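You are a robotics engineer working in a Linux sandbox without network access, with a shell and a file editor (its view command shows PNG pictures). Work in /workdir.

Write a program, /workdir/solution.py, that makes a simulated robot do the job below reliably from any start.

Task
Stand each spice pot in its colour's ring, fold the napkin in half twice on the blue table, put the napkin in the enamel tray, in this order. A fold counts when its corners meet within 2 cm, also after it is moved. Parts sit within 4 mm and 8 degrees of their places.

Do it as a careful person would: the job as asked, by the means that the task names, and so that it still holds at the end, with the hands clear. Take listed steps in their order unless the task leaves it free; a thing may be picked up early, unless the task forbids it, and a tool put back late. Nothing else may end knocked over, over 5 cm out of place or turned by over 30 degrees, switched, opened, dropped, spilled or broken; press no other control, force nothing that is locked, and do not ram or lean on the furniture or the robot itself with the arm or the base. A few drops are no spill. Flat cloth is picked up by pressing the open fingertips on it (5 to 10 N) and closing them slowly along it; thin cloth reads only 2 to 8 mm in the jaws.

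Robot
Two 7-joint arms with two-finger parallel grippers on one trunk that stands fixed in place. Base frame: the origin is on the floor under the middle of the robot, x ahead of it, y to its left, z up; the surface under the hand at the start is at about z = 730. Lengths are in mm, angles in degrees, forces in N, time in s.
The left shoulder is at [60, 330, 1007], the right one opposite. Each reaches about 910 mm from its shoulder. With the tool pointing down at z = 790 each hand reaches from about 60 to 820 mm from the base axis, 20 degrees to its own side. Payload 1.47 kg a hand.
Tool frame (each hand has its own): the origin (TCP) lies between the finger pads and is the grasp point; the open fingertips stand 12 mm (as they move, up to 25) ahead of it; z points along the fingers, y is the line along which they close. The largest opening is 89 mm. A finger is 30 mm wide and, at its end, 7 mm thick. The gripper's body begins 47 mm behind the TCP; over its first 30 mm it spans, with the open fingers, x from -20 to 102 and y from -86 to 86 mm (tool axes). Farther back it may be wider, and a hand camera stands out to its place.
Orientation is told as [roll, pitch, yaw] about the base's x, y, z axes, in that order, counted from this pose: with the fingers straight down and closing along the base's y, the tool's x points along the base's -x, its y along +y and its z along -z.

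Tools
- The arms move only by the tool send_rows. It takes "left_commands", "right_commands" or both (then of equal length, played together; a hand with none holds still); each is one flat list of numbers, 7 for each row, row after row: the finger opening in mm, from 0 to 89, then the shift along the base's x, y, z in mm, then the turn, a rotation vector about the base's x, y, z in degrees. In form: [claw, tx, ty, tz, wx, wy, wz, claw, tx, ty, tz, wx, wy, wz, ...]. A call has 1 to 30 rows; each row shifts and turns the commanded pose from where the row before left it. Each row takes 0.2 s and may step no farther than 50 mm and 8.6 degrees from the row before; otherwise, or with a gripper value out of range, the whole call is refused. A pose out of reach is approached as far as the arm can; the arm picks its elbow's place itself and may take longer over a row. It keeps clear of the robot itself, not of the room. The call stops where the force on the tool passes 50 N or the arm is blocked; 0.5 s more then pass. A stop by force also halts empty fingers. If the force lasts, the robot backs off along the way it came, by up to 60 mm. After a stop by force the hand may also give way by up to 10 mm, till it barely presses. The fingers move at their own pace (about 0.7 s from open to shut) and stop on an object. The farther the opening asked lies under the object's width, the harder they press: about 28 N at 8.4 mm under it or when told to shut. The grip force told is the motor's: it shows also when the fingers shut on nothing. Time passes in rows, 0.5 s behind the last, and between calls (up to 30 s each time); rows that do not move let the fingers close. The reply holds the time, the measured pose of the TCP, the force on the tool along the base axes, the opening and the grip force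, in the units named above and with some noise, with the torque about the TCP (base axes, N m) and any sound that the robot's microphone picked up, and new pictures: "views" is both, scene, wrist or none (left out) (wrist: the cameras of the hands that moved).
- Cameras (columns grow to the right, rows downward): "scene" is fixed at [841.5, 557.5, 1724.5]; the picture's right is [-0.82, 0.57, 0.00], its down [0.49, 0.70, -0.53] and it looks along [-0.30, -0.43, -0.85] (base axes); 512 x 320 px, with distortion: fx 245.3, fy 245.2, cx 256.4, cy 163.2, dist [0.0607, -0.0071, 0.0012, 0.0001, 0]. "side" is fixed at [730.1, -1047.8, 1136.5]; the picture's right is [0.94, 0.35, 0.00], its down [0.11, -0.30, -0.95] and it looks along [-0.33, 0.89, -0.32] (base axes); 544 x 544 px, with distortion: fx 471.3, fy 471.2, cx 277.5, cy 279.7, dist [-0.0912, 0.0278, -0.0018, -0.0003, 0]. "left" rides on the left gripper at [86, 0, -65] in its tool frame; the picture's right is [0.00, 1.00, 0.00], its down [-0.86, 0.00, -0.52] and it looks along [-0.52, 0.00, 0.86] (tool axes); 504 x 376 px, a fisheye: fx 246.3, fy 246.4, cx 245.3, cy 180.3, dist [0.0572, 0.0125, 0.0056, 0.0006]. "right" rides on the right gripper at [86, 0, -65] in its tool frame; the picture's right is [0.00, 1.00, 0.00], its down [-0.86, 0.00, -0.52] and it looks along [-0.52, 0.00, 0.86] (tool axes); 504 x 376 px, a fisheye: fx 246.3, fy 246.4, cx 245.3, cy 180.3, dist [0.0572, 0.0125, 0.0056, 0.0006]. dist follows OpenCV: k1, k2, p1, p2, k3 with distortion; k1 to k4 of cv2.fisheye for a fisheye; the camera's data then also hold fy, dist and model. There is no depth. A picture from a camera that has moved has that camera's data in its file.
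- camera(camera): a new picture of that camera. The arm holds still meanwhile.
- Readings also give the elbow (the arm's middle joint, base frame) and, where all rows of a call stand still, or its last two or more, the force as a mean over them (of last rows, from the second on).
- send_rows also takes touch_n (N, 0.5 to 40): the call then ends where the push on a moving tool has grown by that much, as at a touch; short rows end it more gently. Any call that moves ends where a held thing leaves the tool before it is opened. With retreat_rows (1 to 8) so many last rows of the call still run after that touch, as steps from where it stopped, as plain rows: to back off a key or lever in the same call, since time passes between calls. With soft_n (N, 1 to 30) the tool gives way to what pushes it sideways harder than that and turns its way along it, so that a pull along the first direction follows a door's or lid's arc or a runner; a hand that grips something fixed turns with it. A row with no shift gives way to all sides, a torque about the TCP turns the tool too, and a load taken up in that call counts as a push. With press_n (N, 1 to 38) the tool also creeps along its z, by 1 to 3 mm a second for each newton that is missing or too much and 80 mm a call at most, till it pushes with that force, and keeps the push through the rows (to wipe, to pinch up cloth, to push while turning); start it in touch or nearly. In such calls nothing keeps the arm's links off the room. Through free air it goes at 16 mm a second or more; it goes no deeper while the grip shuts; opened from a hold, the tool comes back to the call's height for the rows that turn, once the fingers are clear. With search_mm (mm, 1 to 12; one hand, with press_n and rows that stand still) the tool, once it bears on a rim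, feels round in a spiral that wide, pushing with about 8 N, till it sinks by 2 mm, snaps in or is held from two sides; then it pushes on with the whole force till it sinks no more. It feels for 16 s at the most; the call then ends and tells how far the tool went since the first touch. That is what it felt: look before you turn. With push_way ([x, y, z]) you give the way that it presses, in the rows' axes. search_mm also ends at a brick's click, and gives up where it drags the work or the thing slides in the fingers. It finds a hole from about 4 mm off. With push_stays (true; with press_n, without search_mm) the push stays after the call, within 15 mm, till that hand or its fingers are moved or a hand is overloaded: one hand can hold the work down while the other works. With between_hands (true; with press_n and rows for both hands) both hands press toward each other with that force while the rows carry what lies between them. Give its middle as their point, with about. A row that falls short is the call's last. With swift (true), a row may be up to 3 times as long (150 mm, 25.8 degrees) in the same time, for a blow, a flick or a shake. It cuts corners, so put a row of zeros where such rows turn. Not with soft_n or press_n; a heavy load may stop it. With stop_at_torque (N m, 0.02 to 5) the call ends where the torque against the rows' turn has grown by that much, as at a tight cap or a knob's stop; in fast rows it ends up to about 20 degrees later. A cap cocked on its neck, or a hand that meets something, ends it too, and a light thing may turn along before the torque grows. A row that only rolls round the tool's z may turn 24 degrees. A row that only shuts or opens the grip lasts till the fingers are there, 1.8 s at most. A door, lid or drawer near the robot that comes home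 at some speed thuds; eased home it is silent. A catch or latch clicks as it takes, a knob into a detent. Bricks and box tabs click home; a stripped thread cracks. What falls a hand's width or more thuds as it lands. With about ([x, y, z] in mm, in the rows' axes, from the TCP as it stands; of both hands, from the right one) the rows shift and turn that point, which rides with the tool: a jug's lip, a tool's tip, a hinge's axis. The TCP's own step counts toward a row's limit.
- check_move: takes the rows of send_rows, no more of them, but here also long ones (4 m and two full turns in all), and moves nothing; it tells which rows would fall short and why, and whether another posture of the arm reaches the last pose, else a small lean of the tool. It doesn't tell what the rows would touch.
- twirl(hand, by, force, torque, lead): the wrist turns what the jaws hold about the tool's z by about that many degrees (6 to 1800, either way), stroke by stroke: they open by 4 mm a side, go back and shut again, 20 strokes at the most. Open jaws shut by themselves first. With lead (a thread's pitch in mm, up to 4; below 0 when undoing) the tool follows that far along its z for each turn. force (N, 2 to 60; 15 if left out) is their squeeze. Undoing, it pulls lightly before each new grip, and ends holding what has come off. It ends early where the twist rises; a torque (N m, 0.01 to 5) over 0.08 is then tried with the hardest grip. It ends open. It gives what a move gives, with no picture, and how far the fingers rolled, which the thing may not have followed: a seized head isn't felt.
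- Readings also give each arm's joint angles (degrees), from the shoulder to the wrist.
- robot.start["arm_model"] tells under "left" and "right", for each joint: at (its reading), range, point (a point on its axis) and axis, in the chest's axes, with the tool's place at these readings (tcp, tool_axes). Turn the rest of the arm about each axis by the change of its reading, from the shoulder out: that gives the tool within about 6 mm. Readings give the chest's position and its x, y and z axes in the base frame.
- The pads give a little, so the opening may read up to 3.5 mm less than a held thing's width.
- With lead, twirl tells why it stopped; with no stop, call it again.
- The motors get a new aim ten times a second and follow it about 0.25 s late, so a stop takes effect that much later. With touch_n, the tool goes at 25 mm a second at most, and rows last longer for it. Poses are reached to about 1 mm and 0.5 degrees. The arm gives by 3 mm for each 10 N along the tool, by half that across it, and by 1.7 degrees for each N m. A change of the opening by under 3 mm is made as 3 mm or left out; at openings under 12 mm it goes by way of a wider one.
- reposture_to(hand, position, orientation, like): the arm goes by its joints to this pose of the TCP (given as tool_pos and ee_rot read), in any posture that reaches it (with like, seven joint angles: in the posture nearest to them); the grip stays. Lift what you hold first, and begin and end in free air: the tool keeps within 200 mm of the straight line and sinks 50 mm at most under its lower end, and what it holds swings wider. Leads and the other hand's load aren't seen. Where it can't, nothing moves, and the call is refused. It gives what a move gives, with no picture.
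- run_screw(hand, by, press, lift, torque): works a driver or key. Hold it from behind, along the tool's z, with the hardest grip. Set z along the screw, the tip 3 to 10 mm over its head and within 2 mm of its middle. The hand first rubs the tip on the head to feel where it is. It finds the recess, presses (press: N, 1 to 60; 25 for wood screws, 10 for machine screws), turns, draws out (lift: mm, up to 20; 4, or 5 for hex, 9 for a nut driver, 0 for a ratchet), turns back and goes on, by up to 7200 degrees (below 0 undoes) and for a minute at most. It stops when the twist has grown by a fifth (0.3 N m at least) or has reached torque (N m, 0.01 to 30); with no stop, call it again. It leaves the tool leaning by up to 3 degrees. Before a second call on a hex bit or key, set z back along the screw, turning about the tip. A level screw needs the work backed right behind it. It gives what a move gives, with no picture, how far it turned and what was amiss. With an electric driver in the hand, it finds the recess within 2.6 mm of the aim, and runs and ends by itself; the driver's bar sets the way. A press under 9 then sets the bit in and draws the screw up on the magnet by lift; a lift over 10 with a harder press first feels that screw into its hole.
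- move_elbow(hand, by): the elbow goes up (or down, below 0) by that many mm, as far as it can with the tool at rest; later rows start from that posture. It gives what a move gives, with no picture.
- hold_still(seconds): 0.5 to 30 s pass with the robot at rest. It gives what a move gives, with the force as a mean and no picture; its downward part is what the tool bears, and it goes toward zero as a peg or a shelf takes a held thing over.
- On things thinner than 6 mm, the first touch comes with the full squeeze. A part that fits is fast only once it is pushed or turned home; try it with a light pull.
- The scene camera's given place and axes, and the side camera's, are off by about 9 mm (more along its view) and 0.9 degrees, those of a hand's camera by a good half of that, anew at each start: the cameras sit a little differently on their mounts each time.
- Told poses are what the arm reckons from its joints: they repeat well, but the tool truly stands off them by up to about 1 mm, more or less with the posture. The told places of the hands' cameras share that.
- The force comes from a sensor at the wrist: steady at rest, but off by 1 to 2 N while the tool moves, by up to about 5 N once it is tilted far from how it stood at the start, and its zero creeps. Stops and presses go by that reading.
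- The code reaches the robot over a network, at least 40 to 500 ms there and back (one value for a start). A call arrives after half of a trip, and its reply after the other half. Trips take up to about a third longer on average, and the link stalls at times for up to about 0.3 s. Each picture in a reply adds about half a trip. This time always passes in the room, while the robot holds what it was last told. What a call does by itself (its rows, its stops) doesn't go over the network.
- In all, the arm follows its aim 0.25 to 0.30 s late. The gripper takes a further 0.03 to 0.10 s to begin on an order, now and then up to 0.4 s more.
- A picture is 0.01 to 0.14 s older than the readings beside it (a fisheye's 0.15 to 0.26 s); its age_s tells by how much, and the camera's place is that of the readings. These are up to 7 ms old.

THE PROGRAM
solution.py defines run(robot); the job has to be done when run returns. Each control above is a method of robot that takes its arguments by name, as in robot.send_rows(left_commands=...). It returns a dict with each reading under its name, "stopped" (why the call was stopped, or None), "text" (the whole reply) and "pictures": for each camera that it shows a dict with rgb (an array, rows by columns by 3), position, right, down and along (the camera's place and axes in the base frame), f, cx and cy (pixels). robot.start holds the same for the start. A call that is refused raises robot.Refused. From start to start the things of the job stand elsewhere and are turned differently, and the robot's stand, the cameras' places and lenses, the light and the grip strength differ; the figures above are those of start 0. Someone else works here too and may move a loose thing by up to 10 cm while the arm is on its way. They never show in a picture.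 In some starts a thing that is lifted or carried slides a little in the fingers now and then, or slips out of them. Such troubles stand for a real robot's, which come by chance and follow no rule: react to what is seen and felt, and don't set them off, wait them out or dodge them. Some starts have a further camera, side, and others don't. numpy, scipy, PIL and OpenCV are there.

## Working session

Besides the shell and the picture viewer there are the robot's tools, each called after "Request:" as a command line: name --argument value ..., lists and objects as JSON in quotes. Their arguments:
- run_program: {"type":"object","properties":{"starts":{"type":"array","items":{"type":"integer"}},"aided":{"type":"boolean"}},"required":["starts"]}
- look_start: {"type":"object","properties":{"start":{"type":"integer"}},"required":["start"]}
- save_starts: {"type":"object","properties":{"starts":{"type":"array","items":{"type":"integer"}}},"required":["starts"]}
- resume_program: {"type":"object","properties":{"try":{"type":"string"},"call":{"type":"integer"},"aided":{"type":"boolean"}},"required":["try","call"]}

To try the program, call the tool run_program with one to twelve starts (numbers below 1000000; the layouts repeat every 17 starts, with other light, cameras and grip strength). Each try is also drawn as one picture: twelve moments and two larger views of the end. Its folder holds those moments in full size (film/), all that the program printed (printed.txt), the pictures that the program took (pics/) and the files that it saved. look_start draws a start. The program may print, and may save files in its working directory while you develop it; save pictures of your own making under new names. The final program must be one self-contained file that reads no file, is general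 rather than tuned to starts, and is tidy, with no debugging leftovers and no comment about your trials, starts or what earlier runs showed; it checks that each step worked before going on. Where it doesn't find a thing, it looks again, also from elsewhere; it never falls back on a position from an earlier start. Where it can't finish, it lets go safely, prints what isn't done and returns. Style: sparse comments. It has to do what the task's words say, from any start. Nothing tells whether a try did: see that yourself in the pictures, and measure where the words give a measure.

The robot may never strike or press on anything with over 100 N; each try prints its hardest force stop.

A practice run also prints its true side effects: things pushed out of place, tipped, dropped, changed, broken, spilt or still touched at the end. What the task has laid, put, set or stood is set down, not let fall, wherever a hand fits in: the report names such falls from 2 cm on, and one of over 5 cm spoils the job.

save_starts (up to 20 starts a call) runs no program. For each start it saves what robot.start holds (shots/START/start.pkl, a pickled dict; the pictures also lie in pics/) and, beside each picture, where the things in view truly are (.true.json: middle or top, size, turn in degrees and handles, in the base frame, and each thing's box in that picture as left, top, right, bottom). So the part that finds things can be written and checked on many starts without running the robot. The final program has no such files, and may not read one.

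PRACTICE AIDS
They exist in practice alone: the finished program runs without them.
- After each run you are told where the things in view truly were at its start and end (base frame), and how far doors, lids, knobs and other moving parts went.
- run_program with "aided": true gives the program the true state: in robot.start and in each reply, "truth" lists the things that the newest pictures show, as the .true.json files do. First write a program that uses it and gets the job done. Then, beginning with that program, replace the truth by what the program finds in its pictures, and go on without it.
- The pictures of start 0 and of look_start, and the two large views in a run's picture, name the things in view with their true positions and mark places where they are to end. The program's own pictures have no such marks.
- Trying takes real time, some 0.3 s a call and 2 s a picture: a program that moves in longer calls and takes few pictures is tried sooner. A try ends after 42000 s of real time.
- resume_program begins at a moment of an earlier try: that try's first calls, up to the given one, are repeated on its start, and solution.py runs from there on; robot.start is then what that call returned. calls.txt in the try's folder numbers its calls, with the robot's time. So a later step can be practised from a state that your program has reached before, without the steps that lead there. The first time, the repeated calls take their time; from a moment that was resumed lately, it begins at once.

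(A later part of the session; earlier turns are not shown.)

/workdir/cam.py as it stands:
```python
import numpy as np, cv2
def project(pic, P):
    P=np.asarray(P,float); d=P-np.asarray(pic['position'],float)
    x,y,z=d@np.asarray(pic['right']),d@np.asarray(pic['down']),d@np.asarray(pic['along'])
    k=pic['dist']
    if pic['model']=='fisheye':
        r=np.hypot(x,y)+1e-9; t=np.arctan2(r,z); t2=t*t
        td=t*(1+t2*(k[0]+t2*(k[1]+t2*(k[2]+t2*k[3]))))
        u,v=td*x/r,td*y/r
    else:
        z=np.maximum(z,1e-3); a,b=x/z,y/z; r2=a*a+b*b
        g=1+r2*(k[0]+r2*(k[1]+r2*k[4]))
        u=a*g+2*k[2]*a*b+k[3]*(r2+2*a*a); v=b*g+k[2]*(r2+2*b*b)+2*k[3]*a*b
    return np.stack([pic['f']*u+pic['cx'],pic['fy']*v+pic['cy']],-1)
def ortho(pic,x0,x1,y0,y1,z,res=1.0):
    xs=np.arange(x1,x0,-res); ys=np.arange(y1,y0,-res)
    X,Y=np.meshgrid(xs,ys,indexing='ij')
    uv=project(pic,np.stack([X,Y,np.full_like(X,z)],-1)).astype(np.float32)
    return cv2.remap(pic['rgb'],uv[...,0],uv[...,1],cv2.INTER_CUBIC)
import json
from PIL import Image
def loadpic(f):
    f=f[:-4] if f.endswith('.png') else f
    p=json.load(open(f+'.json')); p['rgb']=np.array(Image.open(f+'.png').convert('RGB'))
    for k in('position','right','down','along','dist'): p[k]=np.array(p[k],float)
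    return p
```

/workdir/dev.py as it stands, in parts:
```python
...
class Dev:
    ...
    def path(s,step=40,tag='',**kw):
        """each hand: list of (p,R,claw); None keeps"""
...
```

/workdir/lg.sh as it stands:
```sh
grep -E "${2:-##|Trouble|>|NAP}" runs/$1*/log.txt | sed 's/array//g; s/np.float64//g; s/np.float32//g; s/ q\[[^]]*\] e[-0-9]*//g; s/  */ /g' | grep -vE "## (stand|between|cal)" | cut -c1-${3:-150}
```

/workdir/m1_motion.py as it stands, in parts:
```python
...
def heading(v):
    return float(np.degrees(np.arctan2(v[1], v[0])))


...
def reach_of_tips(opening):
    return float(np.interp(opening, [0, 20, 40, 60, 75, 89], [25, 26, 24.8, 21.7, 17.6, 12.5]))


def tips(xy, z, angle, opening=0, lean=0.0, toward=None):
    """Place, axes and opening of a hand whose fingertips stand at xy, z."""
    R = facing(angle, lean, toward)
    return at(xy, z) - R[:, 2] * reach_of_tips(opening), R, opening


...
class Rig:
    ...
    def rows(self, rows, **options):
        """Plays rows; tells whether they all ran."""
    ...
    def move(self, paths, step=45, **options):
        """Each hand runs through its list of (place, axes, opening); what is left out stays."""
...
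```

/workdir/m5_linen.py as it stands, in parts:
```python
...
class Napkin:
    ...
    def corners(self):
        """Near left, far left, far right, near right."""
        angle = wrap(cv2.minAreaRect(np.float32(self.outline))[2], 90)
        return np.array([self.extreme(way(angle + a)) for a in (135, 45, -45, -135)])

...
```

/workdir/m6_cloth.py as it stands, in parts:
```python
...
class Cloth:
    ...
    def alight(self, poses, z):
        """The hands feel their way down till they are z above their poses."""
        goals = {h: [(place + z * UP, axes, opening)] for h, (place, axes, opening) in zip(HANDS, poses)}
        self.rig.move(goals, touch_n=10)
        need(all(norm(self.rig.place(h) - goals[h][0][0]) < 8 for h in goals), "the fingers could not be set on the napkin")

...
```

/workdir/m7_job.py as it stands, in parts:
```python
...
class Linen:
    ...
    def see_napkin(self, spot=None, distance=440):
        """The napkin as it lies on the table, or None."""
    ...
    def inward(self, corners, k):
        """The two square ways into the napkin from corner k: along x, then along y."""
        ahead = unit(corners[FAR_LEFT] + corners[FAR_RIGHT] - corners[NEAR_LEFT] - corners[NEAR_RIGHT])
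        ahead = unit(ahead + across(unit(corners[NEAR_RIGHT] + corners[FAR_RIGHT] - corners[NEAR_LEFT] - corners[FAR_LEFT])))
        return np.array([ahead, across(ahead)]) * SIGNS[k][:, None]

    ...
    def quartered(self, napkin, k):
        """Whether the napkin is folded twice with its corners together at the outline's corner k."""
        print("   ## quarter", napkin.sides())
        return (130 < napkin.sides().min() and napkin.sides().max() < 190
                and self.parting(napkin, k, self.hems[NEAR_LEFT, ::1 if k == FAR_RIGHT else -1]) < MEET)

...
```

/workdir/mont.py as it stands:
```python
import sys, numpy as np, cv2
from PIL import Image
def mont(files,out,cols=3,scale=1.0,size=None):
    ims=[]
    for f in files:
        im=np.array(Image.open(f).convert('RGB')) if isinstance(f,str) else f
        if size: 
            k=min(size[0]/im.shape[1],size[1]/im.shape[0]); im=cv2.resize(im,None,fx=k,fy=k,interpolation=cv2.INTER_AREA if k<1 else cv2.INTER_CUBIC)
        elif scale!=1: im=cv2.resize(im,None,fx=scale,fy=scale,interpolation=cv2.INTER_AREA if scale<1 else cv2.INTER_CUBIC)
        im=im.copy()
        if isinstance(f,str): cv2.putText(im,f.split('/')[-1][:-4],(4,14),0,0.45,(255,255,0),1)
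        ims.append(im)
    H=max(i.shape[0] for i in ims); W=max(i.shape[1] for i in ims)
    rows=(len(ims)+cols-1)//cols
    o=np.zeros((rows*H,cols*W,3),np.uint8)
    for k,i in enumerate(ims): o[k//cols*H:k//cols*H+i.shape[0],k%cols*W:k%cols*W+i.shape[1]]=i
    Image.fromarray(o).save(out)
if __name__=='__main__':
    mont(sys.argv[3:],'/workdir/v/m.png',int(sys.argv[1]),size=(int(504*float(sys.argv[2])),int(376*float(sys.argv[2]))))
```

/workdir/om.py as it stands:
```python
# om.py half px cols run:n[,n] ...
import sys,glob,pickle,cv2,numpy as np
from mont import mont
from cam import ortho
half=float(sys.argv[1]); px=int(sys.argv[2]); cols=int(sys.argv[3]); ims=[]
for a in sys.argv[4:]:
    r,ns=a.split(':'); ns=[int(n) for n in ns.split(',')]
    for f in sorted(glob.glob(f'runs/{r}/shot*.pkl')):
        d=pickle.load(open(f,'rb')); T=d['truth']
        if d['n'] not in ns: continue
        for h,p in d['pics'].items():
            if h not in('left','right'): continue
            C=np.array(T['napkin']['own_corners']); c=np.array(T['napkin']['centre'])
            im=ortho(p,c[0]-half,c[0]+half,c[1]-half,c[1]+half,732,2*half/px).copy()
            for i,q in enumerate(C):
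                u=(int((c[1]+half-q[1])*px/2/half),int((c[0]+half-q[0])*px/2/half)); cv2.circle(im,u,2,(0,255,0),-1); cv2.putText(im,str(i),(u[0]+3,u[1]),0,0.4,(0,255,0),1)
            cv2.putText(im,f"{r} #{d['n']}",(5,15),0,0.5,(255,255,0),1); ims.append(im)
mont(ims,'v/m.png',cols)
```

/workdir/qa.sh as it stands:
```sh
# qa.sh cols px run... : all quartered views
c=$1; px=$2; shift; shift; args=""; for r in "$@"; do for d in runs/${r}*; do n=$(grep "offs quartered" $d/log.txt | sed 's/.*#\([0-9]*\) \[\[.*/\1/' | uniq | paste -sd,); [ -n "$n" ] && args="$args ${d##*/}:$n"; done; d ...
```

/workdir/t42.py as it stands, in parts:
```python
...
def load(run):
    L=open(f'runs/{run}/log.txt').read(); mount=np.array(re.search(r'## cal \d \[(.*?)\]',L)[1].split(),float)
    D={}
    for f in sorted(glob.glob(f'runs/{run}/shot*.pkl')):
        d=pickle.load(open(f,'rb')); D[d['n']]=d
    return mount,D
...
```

```bash
cd /workdir && cat > cn.py <<'E'
import sys,glob,os
r=sys.argv[1]; ns=sorted(int(os.path.basename(f).split('_')[0]) for f in glob.glob(f'runs/{r}/pics/*t.png') if '/000_' not in f)
cs=[l.split()[:2] for l in open(f'runs/{r}/calls.txt') if 'camera' in l]; print(len(ns),len(cs),[(n,cs[ns.index(int(n))]) for n in sys.argv[2:]])
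E
python3 cn.py 146_start2012 319 328 338 351; python3 cn.py 146_start2018 415 424 444;  python3 cn.py 146_start2015 351 360 379; ./lg.sh 147 . 190 | tail -50; ./lg.sh 143 "offs|NAP|variant"
```

```text
103 103 [('319', ['277', '464.6']), ('328', ['285', '489.6']), ('338', ['294', '510.5']), ('351', ['306', '534.8'])]
102 102 [('415', ['367', '658.5']), ('424', ['375', '681.2']), ('444', ['394', '722.6'])]
118 118 [('351', ['307', '563.8']), ('360', ['315', '588.9']), ('379', ['332', '622.7'])]
 ## napkin ((0.26), np.True_, [[299, 19], [467, 59], [503, -106], [326, -145]])
 NAP #24 [[500, -106, 732], [492, -111, 733], [491, -110, 732], [488, -104, 731]] 0.27 752.0 d [9, 1, 6, 12, 9, 8]
 ## quarter [172.8 168.6 180.9 166.7]
 ## parting [2.7 1.5] 0
 ## offs quartered #24 [[12, -2, 1], [4, -7, 2], [3, -6, 1]] max 12
25 send 5s t579 |l [422 10 805] y-148 F[ 0 1 -1] gap14.4 g0 T[-90 -40 0]
26 send touch_n=10 9s t581 |l [422 10 764] y-148 F[ 0 1 -1] gap14.4 g0 T[-80 -10 0]
27 send press_n=4 10s t583 |l [422 9 757] y-148 F[-1 2 4] gap14.4 g0 T[-20 10 0]
28 send press_n=4 42s t588 |l [440 -18 748] y-148 F[-1 2 4] gap80.7 g2 T[-30 40 0]
29 send 7s t589 |l [439 -18 827] y-148 F[ 0 0 -1] gap79.9 g0 T[-70 -60 10]
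30 send 2s t590 |l [439 -17 879] y-148 F[ 0 1 -1] gap79.9 g0 T[-90 -20 0]
31 send 2s t591 |l [439 -17 880] y-148 F[ 0 1 -1] gap88.1 g0 T[-90 -20 0]
32 send 2s t592 |l [440 -18 890] y-148 F[ 0 1 -1] gap88.1 g0 T[-90 -10 0]
33 repo 2s t594 |l [340 -53 905] y-180 F[ 0 0 -1] gap88.1 g0
34 camera {'camera': 'left'}
 ## napkin ((0.26), np.True_, [[308, 17], [477, 42], [505, -121], [325, -148]])
 NAP #34 [[503, -121, 732], [494, -124, 733], [493, -122, 732], [490, -116, 731]] 0.27 754.0 d [9, 2, 6, 13, 10, 9]
 ## quarter [171.7 164.7 181.8 165.9]
 ## parting [2.4 1.9] 0
 ## offs quartered #34 [[13, -5, 1], [4, -8, 2], [3, -6, 1]] max 14
35 send 4s t597 |l [451 -36 807] y-152 F[ 0 1 -1] gap13.7 g0 T[-130 -30 10]
36 send touch_n=10 7s t600 |l [452 -35 761] y-152 F[ 0 0 -1] gap13.7 g0 T[-60 -30 0]
37 send press_n=4 5s t602 |l [452 -35 758] y-152 F[-1 1 4] gap13.7 g0 T[-80 -30 0]
38 send press_n=4 35s t607 |l [467 -63 748] y-152 F[0 2 4] gap80.7 g2 T[-10 -10 0]
39 send 7s t608 |l [467 -63 826] y-152 F[ 0 1 -1] gap79.9 g0 T[-80 -40 10]
40 send 2s t609 |l [467 -63 880] y-152 F[ 0 0 -1] gap79.9 g0 T[-50 -30 0]
41 send 2s t611 |l [466 -63 880] y-152 F[ 0 1 -1] gap88.1 g0 T[-100 -20 0]
42 send 2s t612 |l [466 -63 889] y-152 F[ 0 1 -1] gap88.1 g0 T[-100 -60 10]
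43 repo 2s t613 |l [345 -62 905] y180 F[ 0 1 -1] gap88.1 g0
44 camera {'camera': 'left'}
 ## napkin ((0.26), np.True_, [[316, 11], [487, 32], [511, -135], [330, -155]])
 NAP #44 [[507, -135, 733], [499, -135, 733], [497, -134, 732], [495, -128, 731]] 0.27 755.0 d [8, 2, 6, 14, 10, 8]
 ## quarter [172.5 169. 182.4 167.2]
 ## parting [2.2 1.1] 0
 ## offs quartered #44 [[12, -7, 2], [4, -7, 2], [2, -6, 1]] max 14
45 send 3s t616 |l [478 -84 806] y-153 F[ 0 1 -1] gap13.7 g0 T[-120 -40 10]
46 send touch_n=10 5s t618 |l [477 -84 763] y-153 F[ 0 0 -1] gap13.7 g0 T[-70 -60 0]
47 send press_n=4 7s t620 |l [477 -84 758] y-153 F[-1 1 3] gap13.7 g0 T[-40 -10 10]
48 send press_n=4 38s t625 |l [ 491 -113 747] y-154 F[0 2 4] gap80.7 g3 T[ 80 10 -40]
49 send 7s t626 |l [ 491 -114 826] y-153 F[ 0 0 -1] gap79.9 g0 T[-80 -40 10]
50 send 1s t627 |l [ 491 -113 879] y-153 F[ 0 1 -1] gap79.9 g0 T[-110 -50 10]
51 send 2s t628 |l [ 491 -113 879] y-153 F[ 0 1 -1] gap88.1 g0 T[-120 -40 0]
52 send 1s t630 |l [ 490 -113 889] y-153 F[-1 1 -1] gap88.1 g0 T[-140 -70 10]
53 repo 3s t631 |l [347 -62 905] y-180 F[ 0 1 -1] gap88.1 g0
54 camera {'camera': 'left'}
 ## napkin ((0.26), np.True_, [[318, 11], [490, 30], [512, -137], [329, -155]])
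 NAP #54 [[510, -137, 732], [500, -139, 733], [498, -137, 732], [496, -131, 731]] 0.27 754.0 d [10, 3, 6, 15, 12, 9]
 ## quarter [173.6 168.6 182.9 166.3]
 ## parting [2. 1.2] 0
 ## offs quartered #54 [[14, -6, 1], [4, -8, 2], [2, -6, 1]] max 15
 ## variant {'run': '140_start1031', 'call': 288, 'SCOOPS': ((-0.6, ('left', 'right')), (2, ['left']), (3.5, ['left']))}
 NAP #5 [[484, 185, 739], [476, 170, 752], [482, -120, 731], [480, -117, 731]] 0.47 757.0 d [21, 290, 3, 302, 305, 287]
 NAP #20 [[456, -40, 735], [484, -129, 732], [487, -127, 731], [484, -122, 731]] 0.26 756.0 d [93, 3, 5, 86, 92, 7]
 ## offs quartered #20 [[-28, 82, 4], [0, -7, 1], [3, -5, 0]] max 93
```

```bash
cd /workdir && cat > body.py <<'E'
def see():
    nap=L.see_napkin(np.array(S.T['napkin']['centre'][:2]),260); L.quartered(nap,2); return nap
def skim(corner,course,depth,z,end=-12,width=0):
    a=way(course); P=lambda d,z:tips(corner-d*a,TABLE+z,course+90,width)
    g.go('left',*P(depth,50)); g.go('left',*P(depth,z),touch_n=4); g.move({'left':[P(end,z),P(end,50)]},step=v.get('step',10))
def stepped(corner,course,depth,step,force):
    a=way(course); pin=corner-(depth+7)*a
    def pose(w): return tips(pin+a*w/2,TABLE+step/2,course+90,w,np.degrees(np.arcsin(step/(w+7))),course)
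    ws=list(range(14,81,6)); p=pose(14)
    g.go('left',p[0]+50*UP,*p[1:]); L.cloth.alight([p],7)
    g.rows({'left':[[14,*STILL]]*4},press_n=force)
    g.rows({'left':[row(pose(x),pose(y)) for x,y in zip(ws,ws[1:])]+[[80,*STILL]]*6},press_n=force)
    g.rows({'left':[[80,0,0,dz,0,0,0] for dz in(10,30,30)]})
for kind,*args in v['do']:
    C=see().corners(); iw=L.inward(C,2)
    globals()[kind](C[2]+v.get('back',8)*iw[0],heading(-iw[1])+v.get('angle',20),*args)
see()
E
echo "[dict(run='146_start2012',do=[('skim',145,4),('skim',100,3)],angle=25)]" > vs.txt; echo 0 > q.txt; python3 -c "
from spy import *
w=40;step=2;p,R,_=tips([0,0],0,90,w,np.degrees(np.arcsin(step/(w+7))),0); print([p+R[:,2]*reach_of_tips(w)+s*R[:,1]*(w+7)/2 for s in(-1,1)])"
```

```text
[array([-23.5,   0. ,  -1. ]), array([23.5, -0. ,  1. ])]
```

Request:
resume_program --try "146_start2012" --call 306 --aided true

```text
start 2012: the program ran to its end; ended at 569 s after 23 calls; force stops 0; side effects: none; picture: runs/150_start2012/film.png
truly, at the start (base frame, mm): spice stand middle [494.0, -321.0, 743.0], turned 5.0 degrees; salt pot middle [272.0, -456.0, 758.0], turned -80.0 degrees; pepper pot middle [495.0, -532.0, 758.0], turned 64.0 degrees; chilli pot middle [408.0, -513.0, 758.0], turned 58.0 degrees; turmeric pot middle [505.0, -459.0, 758.0], turned 19.0 degrees; coriander pot middle [735.0, -555.0, 758.0], turned 35.0 degrees; cumin pot middle [642.0, -549.0, 758.0], turned -63.0 degrees; ginger pot middle [464.0, -597.0, 758.0], turned 33.0 degrees; cloves pot middle [565.0, -655.0, 758.0], turned 108.0 degrees; napkin middle [565.0, 315.0, 749.0], its own corners [[544.0, 436.0, 735.0], [416.0, 271.0, 735.0], [561.0, 183.0, 735.0], [699.0, 355.0, 735.0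]], 39% lying open; blue table top [640.0, -55.0, 730.0], turned -90.0 degrees; linen tray top [566.0, 313.0, 734.0], turned -121.0 degrees; enamel tray middle [566.0, 313.0, 742.0], turned -121.0 degrees; yellow t-shirt middle [730.0, -47.0, 763.0], its own corners (two of the hem, then the upper outer ends) [[677.0, -126.0, 732.0], [657.0, 49.0, 735.0], [725.0, 20.0, 731.0], [733.0, -69.0, 731.0]], the middle of its top edge [747.0, 17.0, 732.0], 18% lying open
truly, at the end (base frame, mm): spice stand middle [494.0, -321.0, 743.0], turned 5.0 degrees; salt pot middle [548.0, -317.0, 770.0], turned -134.0 degrees; pepper pot middle [524.0, -276.0, 770.0], turned 55.0 degrees; chilli pot middle [477.0, -271.0, 770.0], turned 103.0 degrees; turmeric pot middle [444.0, -304.0, 770.0], turned 105.0 degrees; coriander pot middle [447.0, -350.0, 770.0], turned -5.0 degrees; cumin pot middle [486.0, -375.0, 770.0], turned -51.0 degrees; ginger pot middle [531.0, -361.0, 770.0], turned 110.0 degrees; cloves pot middle [494.0, -321.0, 770.0], turned 172.0 degrees; napkin middle [433.0, -149.0, 734.0], its own corners [[477.0, -239.0, 738.0], [479.0, -246.0, 731.0], [465.0, -250.0, 732.0], [469.0, -249.0, 731.0]], 26% lying open; blue table top [640.0, -55.0, 730.0], turned -90.0 degrees; linen tray top [344.0, 385.0, 734.0], turned 180.0 degrees; yellow t-shirt middle [730.0, -47.0, 763.0], its own corners (two of the hem, then the upper outer ends) [[677.0, -126.0, 732.0], [657.0, 50.0, 735.0], [725.0, 20.0, 731.0], [733.0, -69.0, 731.0]], the middle of its top edge [747.0, 17.0, 732.0], 18% lying open
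truly, parts that move: door lever turns from 0 (shut) to 40 (open) degrees: -0 at the start, -0 to -0 on the way, -0 at the end
```

```bash
cd /workdir; ./lg.sh 150 . 190; ./qa.sh 4 375 150
```

```text
 ## variant {'run': '146_start2012', 'do': [('skim', 145, 4), ('skim', 100, 3)], 'angle': 25}
1 camera {'camera': 'scene'}
2 repo 1s t536 |l [293 -53 905] y-180 F[0 0 0] gap88.1 g0
3 camera {'camera': 'left'}
 ## napkin ((0.25), np.True_, [[255, 5], [434, 39], [454, -121], [286, -154]])
 NAP #3 [[394, -23, 740], [454, -105, 732], [454, -120, 732], [451, -113, 731]] 0.26 765.0 d [101, 15, 7, 106, 114, 8]
 ## quarter [181.9 161.2 171.6 162.1]
 ## parting [-7.1 15.7] 9
 ## offs quartered #3 [[-57, 90, 9], [3, 8, 1], [3, -7, 1]] max 114
4 send 5s t539 |l [363 -3 805] y-145 F[ 0 0 -1] gap0.0 g22 T[30 60 0]
5 send touch_n=4 11s t542 |l [363 -3 759] y-145 F[0 0 0] gap0.0 g22 T[20 40 10]
6 send 38s t546 |l [ 453 -132 805] y-145 F[0 0 0] gap0.0 g23 T[30 40 10]
7 send 2s t548 |l [ 452 -131 880] y-145 F[0 0 0] gap0.0 g22 T[30 10 0]
8 send 3s t549 |l [ 452 -131 879] y-145 F[0 0 0] gap87.6 g0 T[60 10 10]
9 send 1s t550 |l [ 452 -132 890] y-145 F[0 0 0] gap87.6 g0 T[60 40 20]
10 repo 3s t552 |l [340 -95 905] y180 F[0 0 0] gap87.6 g0
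11 camera {'camera': 'left'}
 ## napkin ((0.25), np.True_, [[330, 1], [508, -32], [472, -187], [302, -161]])
 NAP #11 [[474, -164, 740], [480, -173, 732], [471, -186, 732], [472, -179, 731]] 0.26 755.0 d [13, 15, 7, 17, 23, 10]
 ## quarter [181.8 159.3 171.9 164.2]
 ## parting [ 0.5 -7.7] 1
 ## offs quartered #11 [[2, 15, 9], [8, 6, 1], [-1, -7, 1]] max 24
12 send 3s t554 |l [439 -88 804] y-166 F[-1 1 -1] gap0.0 g23 T[-80 -70 10]
13 send touch_n=4 9s t557 |l [439 -88 759] y-165 F[0 0 0] gap0.0 g23 T[20 70 10]
14 send 28s t561 |l [ 467 -197 805] y-166 F[0 0 0] gap0.0 g22 T[50 30 10]
15 send 2s t562 |l [ 467 -197 879] y-166 F[ 0 0 -1] gap0.0 g23 T[60 20 10]
16 send 3s t563 |l [ 467 -197 880] y-166 F[0 0 0] gap87.6 g0 T[-10 40 10]
17 send 2s t564 |l [ 467 -197 889] y-166 F[0 0 0] gap87.6 g0 T[50 40 0]
18 repo 3s t566 |l [ 366 -150 905] y180 F[0 0 0] gap87.6 g0
19 camera {'camera': 'left'}
20 repo 2s t567 |l [ 364 -143 905] y180 F[0 0 0] gap87.6 g0
21 camera {'camera': 'left'}
22 repo 2s t569 |l [ 365 -144 905] y180 F[0 0 0] gap87.6 g0
23 camera {'camera': 'left'}
 ## napkin ((0.25), np.False_, [[390, -34], [546, -118], [463, -246], [313, -179]])
 NAP #23 [[477, -239, 738], [479, -246, 731], [465, -250, 732], [469, -249, 731]] 0.26 755.0 d [10, 14, 4, 14, 17, 10]
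 ## quarter [177.1 152.2 164.4 163.8]
 ## parting [-0.3 -7.9] 1
 ## offs quartered #23 [[8, 10, 7], [10, 3, 0], [-4, -1, 1]] max 17
```

View /workdir/v/m.png

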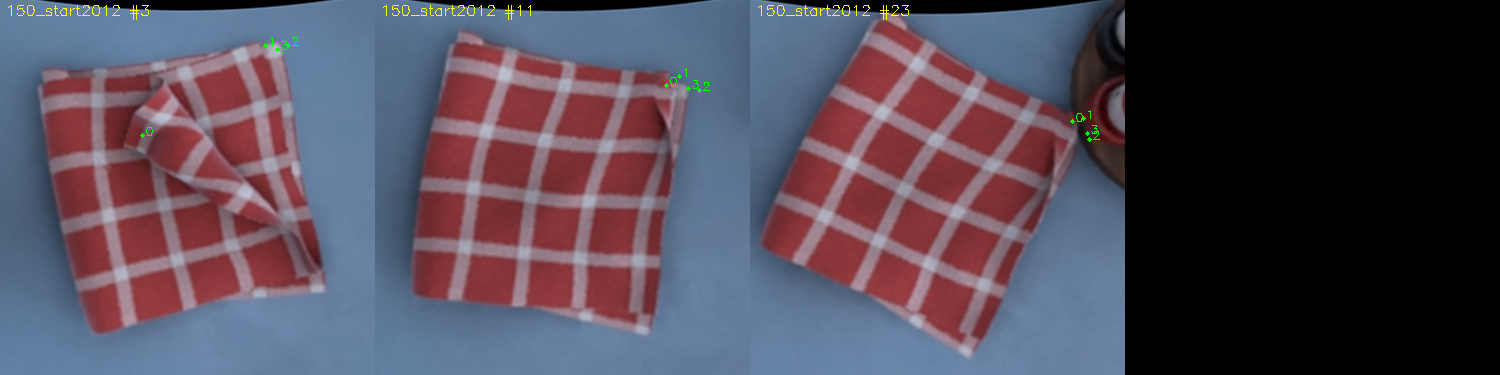

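```bash
cd /workdir && sed -i 's/^for kind,\*args in v\[.do.\]:/def comb(corner,course,depth,force): L.cloth.comb(corner,course,[depth],force)\n&/' body.py && echo "[dict(run='146_start2012',do=[('stepped',145,1.5,6),('stepped',100,1.5,6),('stepped',58,1.5,6)],angle=25),dict(run='146_start2012',do=[('skim',145,7),('stepped',58,0.7,6),('comb',58,8)],angle=25)]" > vs.txt; echo 0 > q.txt
```

```text
(no output)
```

Request:
resume_program --try "146_start2012" --call 306 --aided true

```text
start 2012: the program ran to its end; ended at 586 s after 33 calls; force stops 0; side effects: none; picture: runs/151_start2012/film.png
truly, at the start (base frame, mm): spice stand middle [494.0, -321.0, 743.0], turned 5.0 degrees; salt pot middle [272.0, -456.0, 758.0], turned -80.0 degrees; pepper pot middle [495.0, -532.0, 758.0], turned 64.0 degrees; chilli pot middle [408.0, -513.0, 758.0], turned 58.0 degrees; turmeric pot middle [505.0, -459.0, 758.0], turned 19.0 degrees; coriander pot middle [735.0, -555.0, 758.0], turned 35.0 degrees; cumin pot middle [642.0, -549.0, 758.0], turned -63.0 degrees; ginger pot middle [464.0, -597.0, 758.0], turned 33.0 degrees; cloves pot middle [565.0, -655.0, 758.0], turned 108.0 degrees; napkin middle [565.0, 315.0, 749.0], its own corners [[544.0, 436.0, 735.0], [416.0, 271.0, 735.0], [561.0, 183.0, 735.0], [699.0, 355.0, 735.0]], 39% lying open; blue table top [640.0, -55.0, 730.0], turned -90.0 degrees; linen tray top [566.0, 313.0, 734.0], turned -121.0 degrees; enamel tray middle [566.0, 313.0, 742.0], turned -121.0 degrees; yellow t-shirt middle [730.0, -47.0, 763.0], its own corners (two of the hem, then the upper outer ends) [[677.0, -126.0, 732.0], [657.0, 49.0, 735.0], [725.0, 20.0, 731.0], [733.0, -69.0, 731.0]], the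 middle of its top edge [747.0, 17.0, 732.0], 18% lying open
truly, at the end (base frame, mm): spice stand middle [494.0, -321.0, 743.0], turned 5.0 degrees; salt pot middle [548.0, -317.0, 770.0], turned -134.0 degrees; pepper pot middle [524.0, -276.0, 770.0], turned 55.0 degrees; chilli pot middle [477.0, -271.0, 770.0], turned 103.0 degrees; turmeric pot middle [444.0, -304.0, 770.0], turned 105.0 degrees; coriander pot middle [447.0, -350.0, 770.0], turned -5.0 degrees; cumin pot middle [486.0, -375.0, 770.0], turned -51.0 degrees; ginger pot middle [531.0, -361.0, 770.0], turned 110.0 degrees; cloves pot middle [494.0, -321.0, 770.0], turned 172.0 degrees; napkin middle [381.0, -82.0, 734.0], its own corners [[474.0, -122.0, 738.0], [481.0, -129.0, 731.0], [472.0, -144.0, 732.0], [470.0, -138.0, 731.0]], 26% lying open; blue table top [640.0, -55.0, 730.0], turned -90.0 degrees; linen tray top [344.0, 385.0, 734.0], turned 180.0 degrees; yellow t-shirt middle [730.0, -47.0, 763.0], its own corners (two of the hem, then the upper outer ends) [[677.0, -126.0, 732.0], [657.0, 50.0, 735.0], [725.0, 20.0, 731.0], [733.0, -69.0, 731.0]], the middle of its top edge [747.0, 17.0, 732.0], 18% lying open
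```

Request:
resume_program --try "146_start2012" --call 306 --aided true

```text
start 2012: the program ran to its end; ended at 586 s after 31 calls; force stops 0; side effects: none; picture: runs/152_start2012/film.png
truly, at the start (base frame, mm): spice stand middle [494.0, -321.0, 743.0], turned 5.0 degrees; salt pot middle [272.0, -456.0, 758.0], turned -80.0 degrees; pepper pot middle [495.0, -532.0, 758.0], turned 64.0 degrees; chilli pot middle [408.0, -513.0, 758.0], turned 58.0 degrees; turmeric pot middle [505.0, -459.0, 758.0], turned 19.0 degrees; coriander pot middle [735.0, -555.0, 758.0], turned 35.0 degrees; cumin pot middle [642.0, -549.0, 758.0], turned -63.0 degrees; ginger pot middle [464.0, -597.0, 758.0], turned 33.0 degrees; cloves pot middle [565.0, -655.0, 758.0], turned 108.0 degrees; napkin middle [565.0, 315.0, 749.0], its own corners [[544.0, 436.0, 735.0], [416.0, 271.0, 735.0], [561.0, 183.0, 735.0], [699.0, 355.0, 735.0]], 39% lying open; blue table top [640.0, -55.0, 730.0], turned -90.0 degrees; linen tray top [566.0, 313.0, 734.0], turned -121.0 degrees; enamel tray middle [566.0, 313.0, 742.0], turned -121.0 degrees; yellow t-shirt middle [730.0, -47.0, 763.0], its own corners (two of the hem, then the upper outer ends) [[677.0, -126.0, 732.0], [657.0, 49.0, 735.0], [725.0, 20.0, 731.0], [733.0, -69.0, 731.0]], the middle of its top edge [747.0, 17.0, 732.0], 18% lying open
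truly, at the end (base frame, mm): spice stand middle [494.0, -321.0, 743.0], turned 5.0 degrees; salt pot middle [548.0, -317.0, 770.0], turned -134.0 degrees; pepper pot middle [524.0, -276.0, 770.0], turned 55.0 degrees; chilli pot middle [477.0, -271.0, 770.0], turned 103.0 degrees; turmeric pot middle [444.0, -304.0, 770.0], turned 105.0 degrees; coriander pot middle [447.0, -350.0, 770.0], turned -5.0 degrees; cumin pot middle [486.0, -375.0, 770.0], turned -51.0 degrees; ginger pot middle [531.0, -361.0, 770.0], turned 110.0 degrees; cloves pot middle [494.0, -321.0, 770.0], turned 172.0 degrees; napkin middle [411.0, -126.0, 735.0], its own corners [[493.0, -184.0, 738.0], [504.0, -179.0, 734.0], [496.0, -194.0, 731.0], [495.0, -187.0, 730.0]], 26% lying open; blue table top [640.0, -55.0, 730.0], turned -90.0 degrees; linen tray top [344.0, 385.0, 734.0], turned 180.0 degrees; yellow t-shirt middle [730.0, -47.0, 763.0], its own corners (two of the hem, then the upper outer ends) [[677.0, -126.0, 732.0], [657.0, 50.0, 735.0], [725.0, 20.0, 731.0], [733.0, -69.0, 731.0]], the middle of its top edge [747.0, 17.0, 732.0], 18% lying open
```

```bash
cd /workdir; for r in 151 152; do ./lg.sh $r "offs|NAP|variant|parting|Error" 190; done; ./qa.sh 4 375 151 152
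```

```text
 ## variant {'run': '146_start2012', 'do': [('stepped', 145, 1.5, 6), ('stepped', 100, 1.5, 6), ('stepped', 58, 1.5, 6)], 'angle': 25}
 NAP #3 [[394, -23, 740], [454, -105, 732], [454, -120, 732], [451, -113, 731]] 0.26 765.0 d [101, 15, 7, 106, 114, 8]
 ## parting [-7.1 16.3] 8
 ## offs quartered #3 [[-57, 90, 9], [3, 8, 1], [3, -7, 1]] max 114
 NAP #13 [[436, -88, 744], [457, -103, 732], [454, -119, 732], [452, -112, 731]] 0.26 755.0 d [28, 16, 7, 31, 37, 10]
 ## parting [11.9 -7.4] 14
 ## offs quartered #13 [[-16, 24, 13], [5, 9, 1], [2, -7, 1]] max 38
 NAP #23 [[451, -98, 738], [460, -105, 732], [456, -121, 732], [454, -114, 731]] 0.26 753.0 d [12, 16, 7, 17, 24, 10]
 ## parting [ 0.6 -6.6] 2
 ## offs quartered #23 [[-3, 16, 7], [6, 9, 1], [2, -7, 1]] max 24
 NAP #33 [[474, -122, 738], [481, -129, 731], [472, -144, 732], [470, -138, 731]] 0.26 749.0 d [12, 17, 6, 17, 22, 14]
 ## parting [ 1.3 -8.5] 1
 ## offs quartered #33 [[4, 16, 7], [11, 9, 0], [2, -6, 1]] max 23
 ## variant {'run': '146_start2012', 'do': [('skim', 145, 7), ('stepped', 58, 0.7, 6), ('comb', 58, 8)], 'angle': 25}
 NAP #3 [[394, -23, 740], [454, -105, 732], [454, -120, 732], [451, -113, 731]] 0.26 765.0 d [101, 15, 7, 106, 114, 8]
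 ## parting [-7.1 16.4] 9
 ## offs quartered #3 [[-57, 90, 9], [3, 8, 1], [3, -7, 1]] max 114
 NAP #11 [[472, -148, 737], [482, -147, 732], [478, -163, 732], [476, -156, 731]] 0.25 757.0 d [11, 16, 7, 10, 16, 10]
 ## parting [ 5.6 25.8] 0
 ## offs quartered #11 [[-4, 8, 6], [6, 9, 1], [2, -7, 1]] max 17
 NAP #21 [[484, -168, 738], [494, -164, 733], [488, -178, 731], [486, -172, 730]] 0.26 756.0 d [11, 15, 6, 9, 12, 11]
 ## parting [ 11. -10.6] 3
 ## offs quartered #21 [[-2, 4, 8], [8, 8, 3], [2, -6, 1]] max 15
 NAP #31 [[493, -184, 738], [504, -179, 734], [496, -194, 731], [495, -187, 730]] 0.26 755.0 d [12, 17, 7, 8, 12, 12]
 ## parting [12.1 -9.2] 2
 ## offs quartered #31 [[-2, 3, 8], [9, 8, 4], [1, -7, 1]] max 17
```

View /workdir/v/m.png

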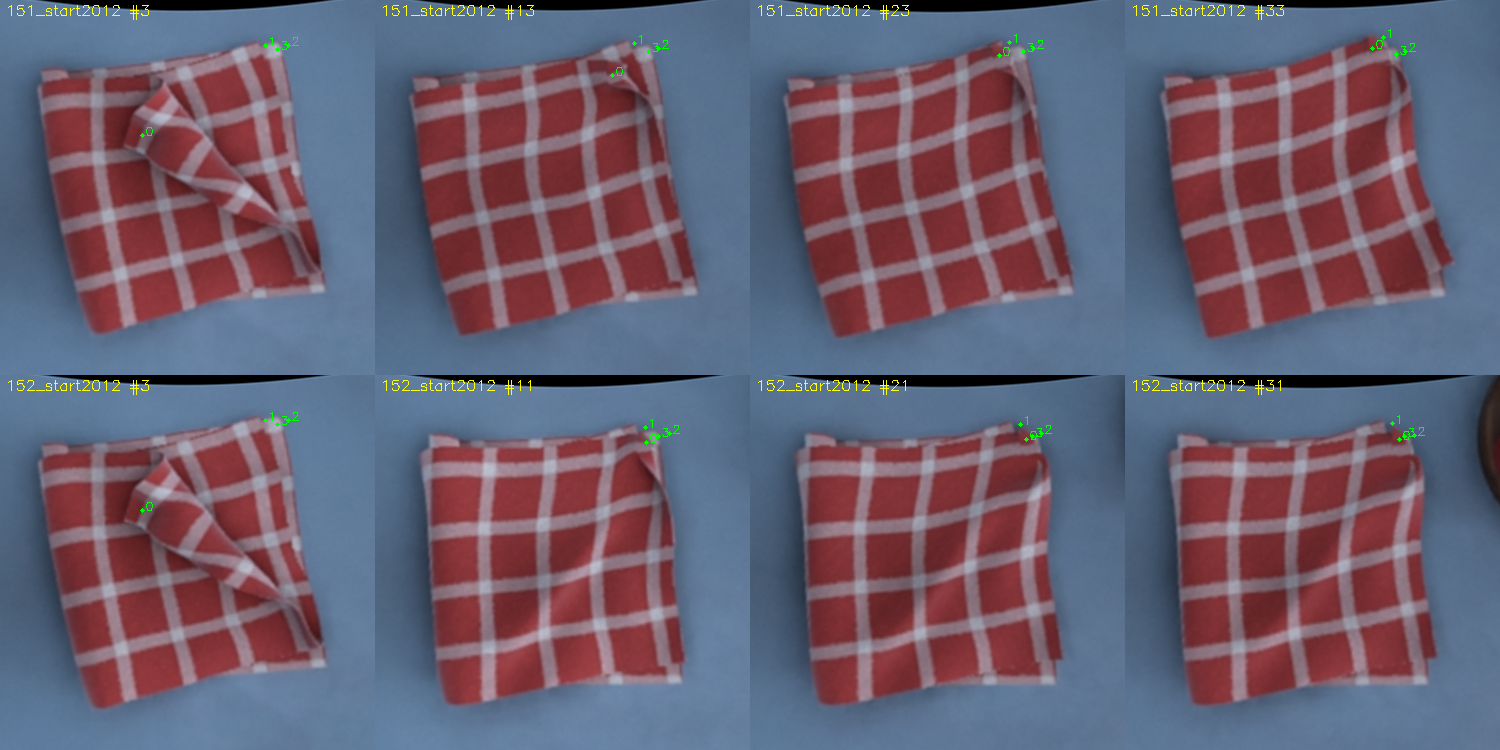

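```bash
cd /workdir && echo "[dict(run='146_start2012',do=[('stepped',145,2.5,10),('stepped',85,2.5,10),('stepped',50,3,12)],angle=22),dict(run='146_start2012',do=[('stepped',145,2.5,10),('skim',65,6),('skim',45,5)],angle=22)]" > vs.txt; echo 0 > q.txt
```

```text
(no output)
```

Request:
resume_program --try "146_start2012" --call 306 --aided true

```text
start 2012: the program ran to its end; ended at 588 s after 33 calls; force stops 0; side effects: none; picture: runs/153_start2012/film.png
truly, at the start (base frame, mm): spice stand middle [494.0, -321.0, 743.0], turned 5.0 degrees; salt pot middle [272.0, -456.0, 758.0], turned -80.0 degrees; pepper pot middle [495.0, -532.0, 758.0], turned 64.0 degrees; chilli pot middle [408.0, -513.0, 758.0], turned 58.0 degrees; turmeric pot middle [505.0, -459.0, 758.0], turned 19.0 degrees; coriander pot middle [735.0, -555.0, 758.0], turned 35.0 degrees; cumin pot middle [642.0, -549.0, 758.0], turned -63.0 degrees; ginger pot middle [464.0, -597.0, 758.0], turned 33.0 degrees; cloves pot middle [565.0, -655.0, 758.0], turned 108.0 degrees; napkin middle [565.0, 315.0, 749.0], its own corners [[544.0, 436.0, 735.0], [416.0, 271.0, 735.0], [561.0, 183.0, 735.0], [699.0, 355.0, 735.0]], 39% lying open; blue table top [640.0, -55.0, 730.0], turned -90.0 degrees; linen tray top [566.0, 313.0, 734.0], turned -121.0 degrees; enamel tray middle [566.0, 313.0, 742.0], turned -121.0 degrees; yellow t-shirt middle [730.0, -47.0, 763.0], its own corners (two of the hem, then the upper outer ends) [[677.0, -126.0, 732.0], [657.0, 49.0, 735.0], [725.0, 20.0, 731.0], [733.0, -69.0, 731.0]], the middle of its top edge [747.0, 17.0, 732.0], 18% lying open
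truly, at the end (base frame, mm): spice stand middle [494.0, -321.0, 743.0], turned 5.0 degrees; salt pot middle [548.0, -317.0, 770.0], turned -134.0 degrees; pepper pot middle [524.0, -276.0, 770.0], turned 55.0 degrees; chilli pot middle [477.0, -271.0, 770.0], turned 103.0 degrees; turmeric pot middle [444.0, -304.0, 770.0], turned 105.0 degrees; coriander pot middle [447.0, -350.0, 770.0], turned -5.0 degrees; cumin pot middle [486.0, -375.0, 770.0], turned -51.0 degrees; ginger pot middle [531.0, -361.0, 770.0], turned 110.0 degrees; cloves pot middle [494.0, -321.0, 770.0], turned 172.0 degrees; napkin middle [395.0, -103.0, 734.0], its own corners [[481.0, -152.0, 738.0], [483.0, -159.0, 732.0], [477.0, -170.0, 732.0], [476.0, -163.0, 731.0]], 26% lying open; blue table top [640.0, -55.0, 730.0], turned -90.0 degrees; linen tray top [344.0, 385.0, 734.0], turned 180.0 degrees; yellow t-shirt middle [730.0, -47.0, 763.0], its own corners (two of the hem, then the upper outer ends) [[677.0, -126.0, 732.0], [657.0, 50.0, 735.0], [725.0, 20.0, 731.0], [733.0, -69.0, 731.0]], the middle of its top edge [747.0, 17.0, 732.0], 18% lying open
```

Request:
resume_program --try "146_start2012" --call 306 --aided true

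```text
start 2012: the program ran to its end; ended at 580 s after 29 calls; force stops 0; side effects: none; picture: runs/154_start2012/film.png
truly, at the start (base frame, mm): spice stand middle [494.0, -321.0, 743.0], turned 5.0 degrees; salt pot middle [272.0, -456.0, 758.0], turned -80.0 degrees; pepper pot middle [495.0, -532.0, 758.0], turned 64.0 degrees; chilli pot middle [408.0, -513.0, 758.0], turned 58.0 degrees; turmeric pot middle [505.0, -459.0, 758.0], turned 19.0 degrees; coriander pot middle [735.0, -555.0, 758.0], turned 35.0 degrees; cumin pot middle [642.0, -549.0, 758.0], turned -63.0 degrees; ginger pot middle [464.0, -597.0, 758.0], turned 33.0 degrees; cloves pot middle [565.0, -655.0, 758.0], turned 108.0 degrees; napkin middle [565.0, 315.0, 749.0], its own corners [[544.0, 436.0, 735.0], [416.0, 271.0, 735.0], [561.0, 183.0, 735.0], [699.0, 355.0, 735.0]], 39% lying open; blue table top [640.0, -55.0, 730.0], turned -90.0 degrees; linen tray top [566.0, 313.0, 734.0], turned -121.0 degrees; enamel tray middle [566.0, 313.0, 742.0], turned -121.0 degrees; yellow t-shirt middle [730.0, -47.0, 763.0], its own corners (two of the hem, then the upper outer ends) [[677.0, -126.0, 732.0], [657.0, 49.0, 735.0], [725.0, 20.0, 731.0], [733.0, -69.0, 731.0]], the middle of its top edge [747.0, 17.0, 732.0], 18% lying open
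truly, at the end (base frame, mm): spice stand middle [494.0, -321.0, 743.0], turned 5.0 degrees; salt pot middle [548.0, -317.0, 770.0], turned -134.0 degrees; pepper pot middle [524.0, -276.0, 770.0], turned 55.0 degrees; chilli pot middle [477.0, -271.0, 770.0], turned 103.0 degrees; turmeric pot middle [444.0, -304.0, 770.0], turned 105.0 degrees; coriander pot middle [447.0, -350.0, 770.0], turned -5.0 degrees; cumin pot middle [486.0, -375.0, 770.0], turned -51.0 degrees; ginger pot middle [531.0, -361.0, 770.0], turned 110.0 degrees; cloves pot middle [494.0, -321.0, 770.0], turned 172.0 degrees; napkin middle [413.0, -112.0, 734.0], its own corners [[487.0, -182.0, 738.0], [488.0, -191.0, 732.0], [479.0, -202.0, 732.0], [479.0, -195.0, 731.0]], 26% lying open; blue table top [640.0, -55.0, 730.0], turned -90.0 degrees; linen tray top [344.0, 385.0, 734.0], turned 180.0 degrees; yellow t-shirt middle [730.0, -47.0, 763.0], its own corners (two of the hem, then the upper outer ends) [[677.0, -126.0, 732.0], [657.0, 50.0, 735.0], [725.0, 20.0, 731.0], [733.0, -69.0, 731.0]], the middle of its top edge [747.0, 17.0, 732.0], 18% lying open
```

```bash
cd /workdir; for r in 153 154; do ./lg.sh $r "offs|NAP|variant|parting|Error" 190; done; ./qa.sh 4 375 153 154
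```

```text
 ## variant {'run': '146_start2012', 'do': [('stepped', 145, 2.5, 10), ('stepped', 85, 2.5, 10), ('stepped', 50, 3, 12)], 'angle': 22}
 NAP #3 [[394, -23, 740], [454, -105, 732], [454, -120, 732], [451, -113, 731]] 0.26 765.0 d [101, 15, 7, 106, 114, 8]
 ## parting [-7.1 16.3] 8
 ## offs quartered #3 [[-57, 90, 9], [3, 8, 1], [3, -7, 1]] max 114
 NAP #13 [[451, -96, 742], [460, -113, 732], [457, -128, 732], [455, -121, 731]] 0.27 755.0 d [21, 15, 7, 27, 34, 9]
 ## parting [-0.6 -0.2] 7
 ## offs quartered #13 [[-4, 25, 11], [5, 8, 1], [2, -7, 1]] max 34
 NAP #23 [[463, -117, 738], [466, -126, 731], [462, -140, 732], [461, -133, 731]] 0.27 755.0 d [11, 14, 7, 17, 23, 8]
 ## parting [ 1.1 -5. ] 3
 ## offs quartered #23 [[2, 16, 7], [5, 7, 0], [1, -7, 1]] max 24
 NAP #33 [[481, -152, 738], [483, -159, 732], [477, -170, 732], [476, -163, 731]] 0.26 756.0 d [9, 12, 7, 13, 19, 8]
 ## parting [ 1.9 -6.7] 3
 ## offs quartered #33 [[5, 11, 7], [7, 4, 1], [1, -7, 1]] max 19
 ## variant {'run': '146_start2012', 'do': [('stepped', 145, 2.5, 10), ('skim', 65, 6), ('skim', 45, 5)], 'angle': 22}
 NAP #3 [[394, -23, 740], [454, -105, 732], [454, -120, 732], [451, -113, 731]] 0.26 765.0 d [101, 15, 7, 106, 114, 8]
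 ## parting [-7.1 16.3] 8
 ## offs quartered #3 [[-57, 90, 9], [3, 8, 1], [3, -7, 1]] max 114
 NAP #13 [[450, -97, 742], [460, -113, 732], [456, -128, 732], [454, -121, 731]] 0.27 755.0 d [21, 15, 7, 26, 33, 10]
 ## parting [-0.9 -9. ] 10
 ## offs quartered #13 [[-4, 24, 11], [6, 8, 1], [2, -7, 1]] max 33
 NAP #21 [[474, -140, 740], [478, -151, 732], [471, -164, 732], [470, -157, 731]] 0.27 757.0 d [14, 14, 7, 19, 25, 10]
 ## parting [ 0.4 -8.9] 1
 ## offs quartered #21 [[4, 17, 9], [8, 6, 1], [1, -7, 1]] max 25
 NAP #29 [[487, -182, 738], [488, -191, 732], [479, -202, 732], [479, -195, 731]] 0.26 757.0 d [10, 14, 7, 16, 22, 9]
 ## parting [ 1.2 31.8] 0
 ## offs quartered #29 [[8, 13, 7], [9, 4, 1], [0, -7, 1]] max 22
```

View /workdir/v/m.png

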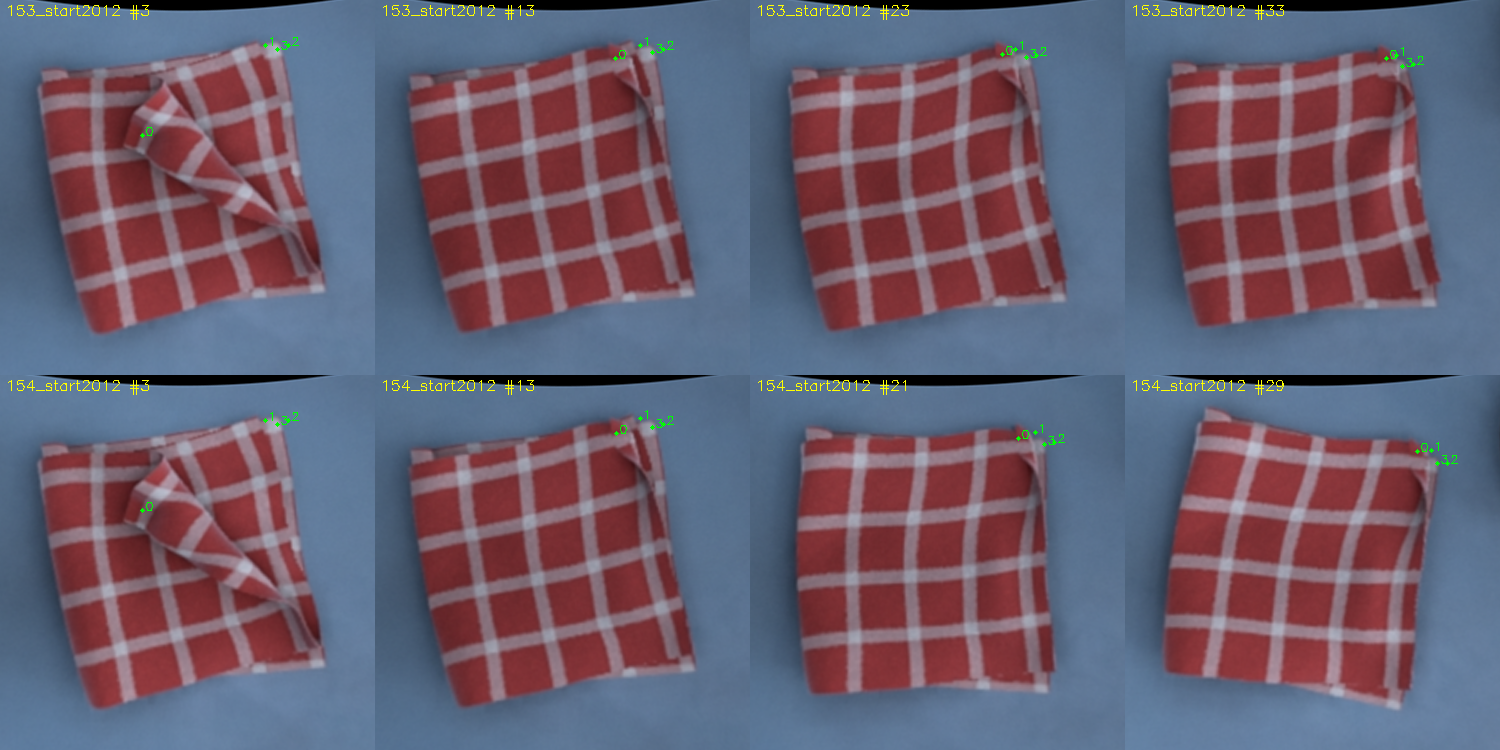

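```bash
cd /workdir && cat > t46.py <<'E'
import sys,glob,pickle,cv2,numpy as np
from mont import mont
from cam import ortho
ims=[]; half=50; px=375
for a in sys.argv[1:]:
    for f in sorted(glob.glob(f'runs/{a}*/shot*.pkl')):
        d=pickle.load(open(f,'rb')); T=d['truth']
        if 'left' not in d['pics']: continue
        C=np.array(T['napkin']['own_corners']); c=C[0]+[-20,5,0]
        im=ortho(d['pics']['left'],c[0]-half,c[0]+half,c[1]-half,c[1]+half,735,2*half/px).copy(); im=np.uint8(np.clip(im*1.5,0,255))
        cv2.putText(im,f"{a} #{d['n']}",(5,15),0,0.5,(255,255,0),1); ims.append(im)
mont(ims,'v/m.png',4)
E
python3 t46.py 151 152 153; ./lg.sh 153 "press_n" 150
```

```text
6 send press_n=10 11s t543 |l [369 1 759] y-148 F[-2 2 12] gap13.6 g1 T[200 50 40]
7 send press_n=10 39s t547 |l [389 -29 746] y-148 F[-1 1 9] gap82.5 g4 T[ 90 -20 0]
16 send press_n=10 9s t560 |l [406 -57 759] y-148 F[ 0 2 11] gap14.0 g1 T[200 110 0]
17 send press_n=10 32s t564 |l [425 -87 746] y-148 F[-1 2 9] gap82.5 g4 T[100 80 10]
26 send press_n=12 10s t577 |l [431 -97 760] y-151 F[-2 2 11] gap13.6 g0 T[260 20 50]
27 send press_n=12 40s t581 |l [ 449 -129 737] y-150 F[0 1 8] gap84.4 g5 T[60 90 10]
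```

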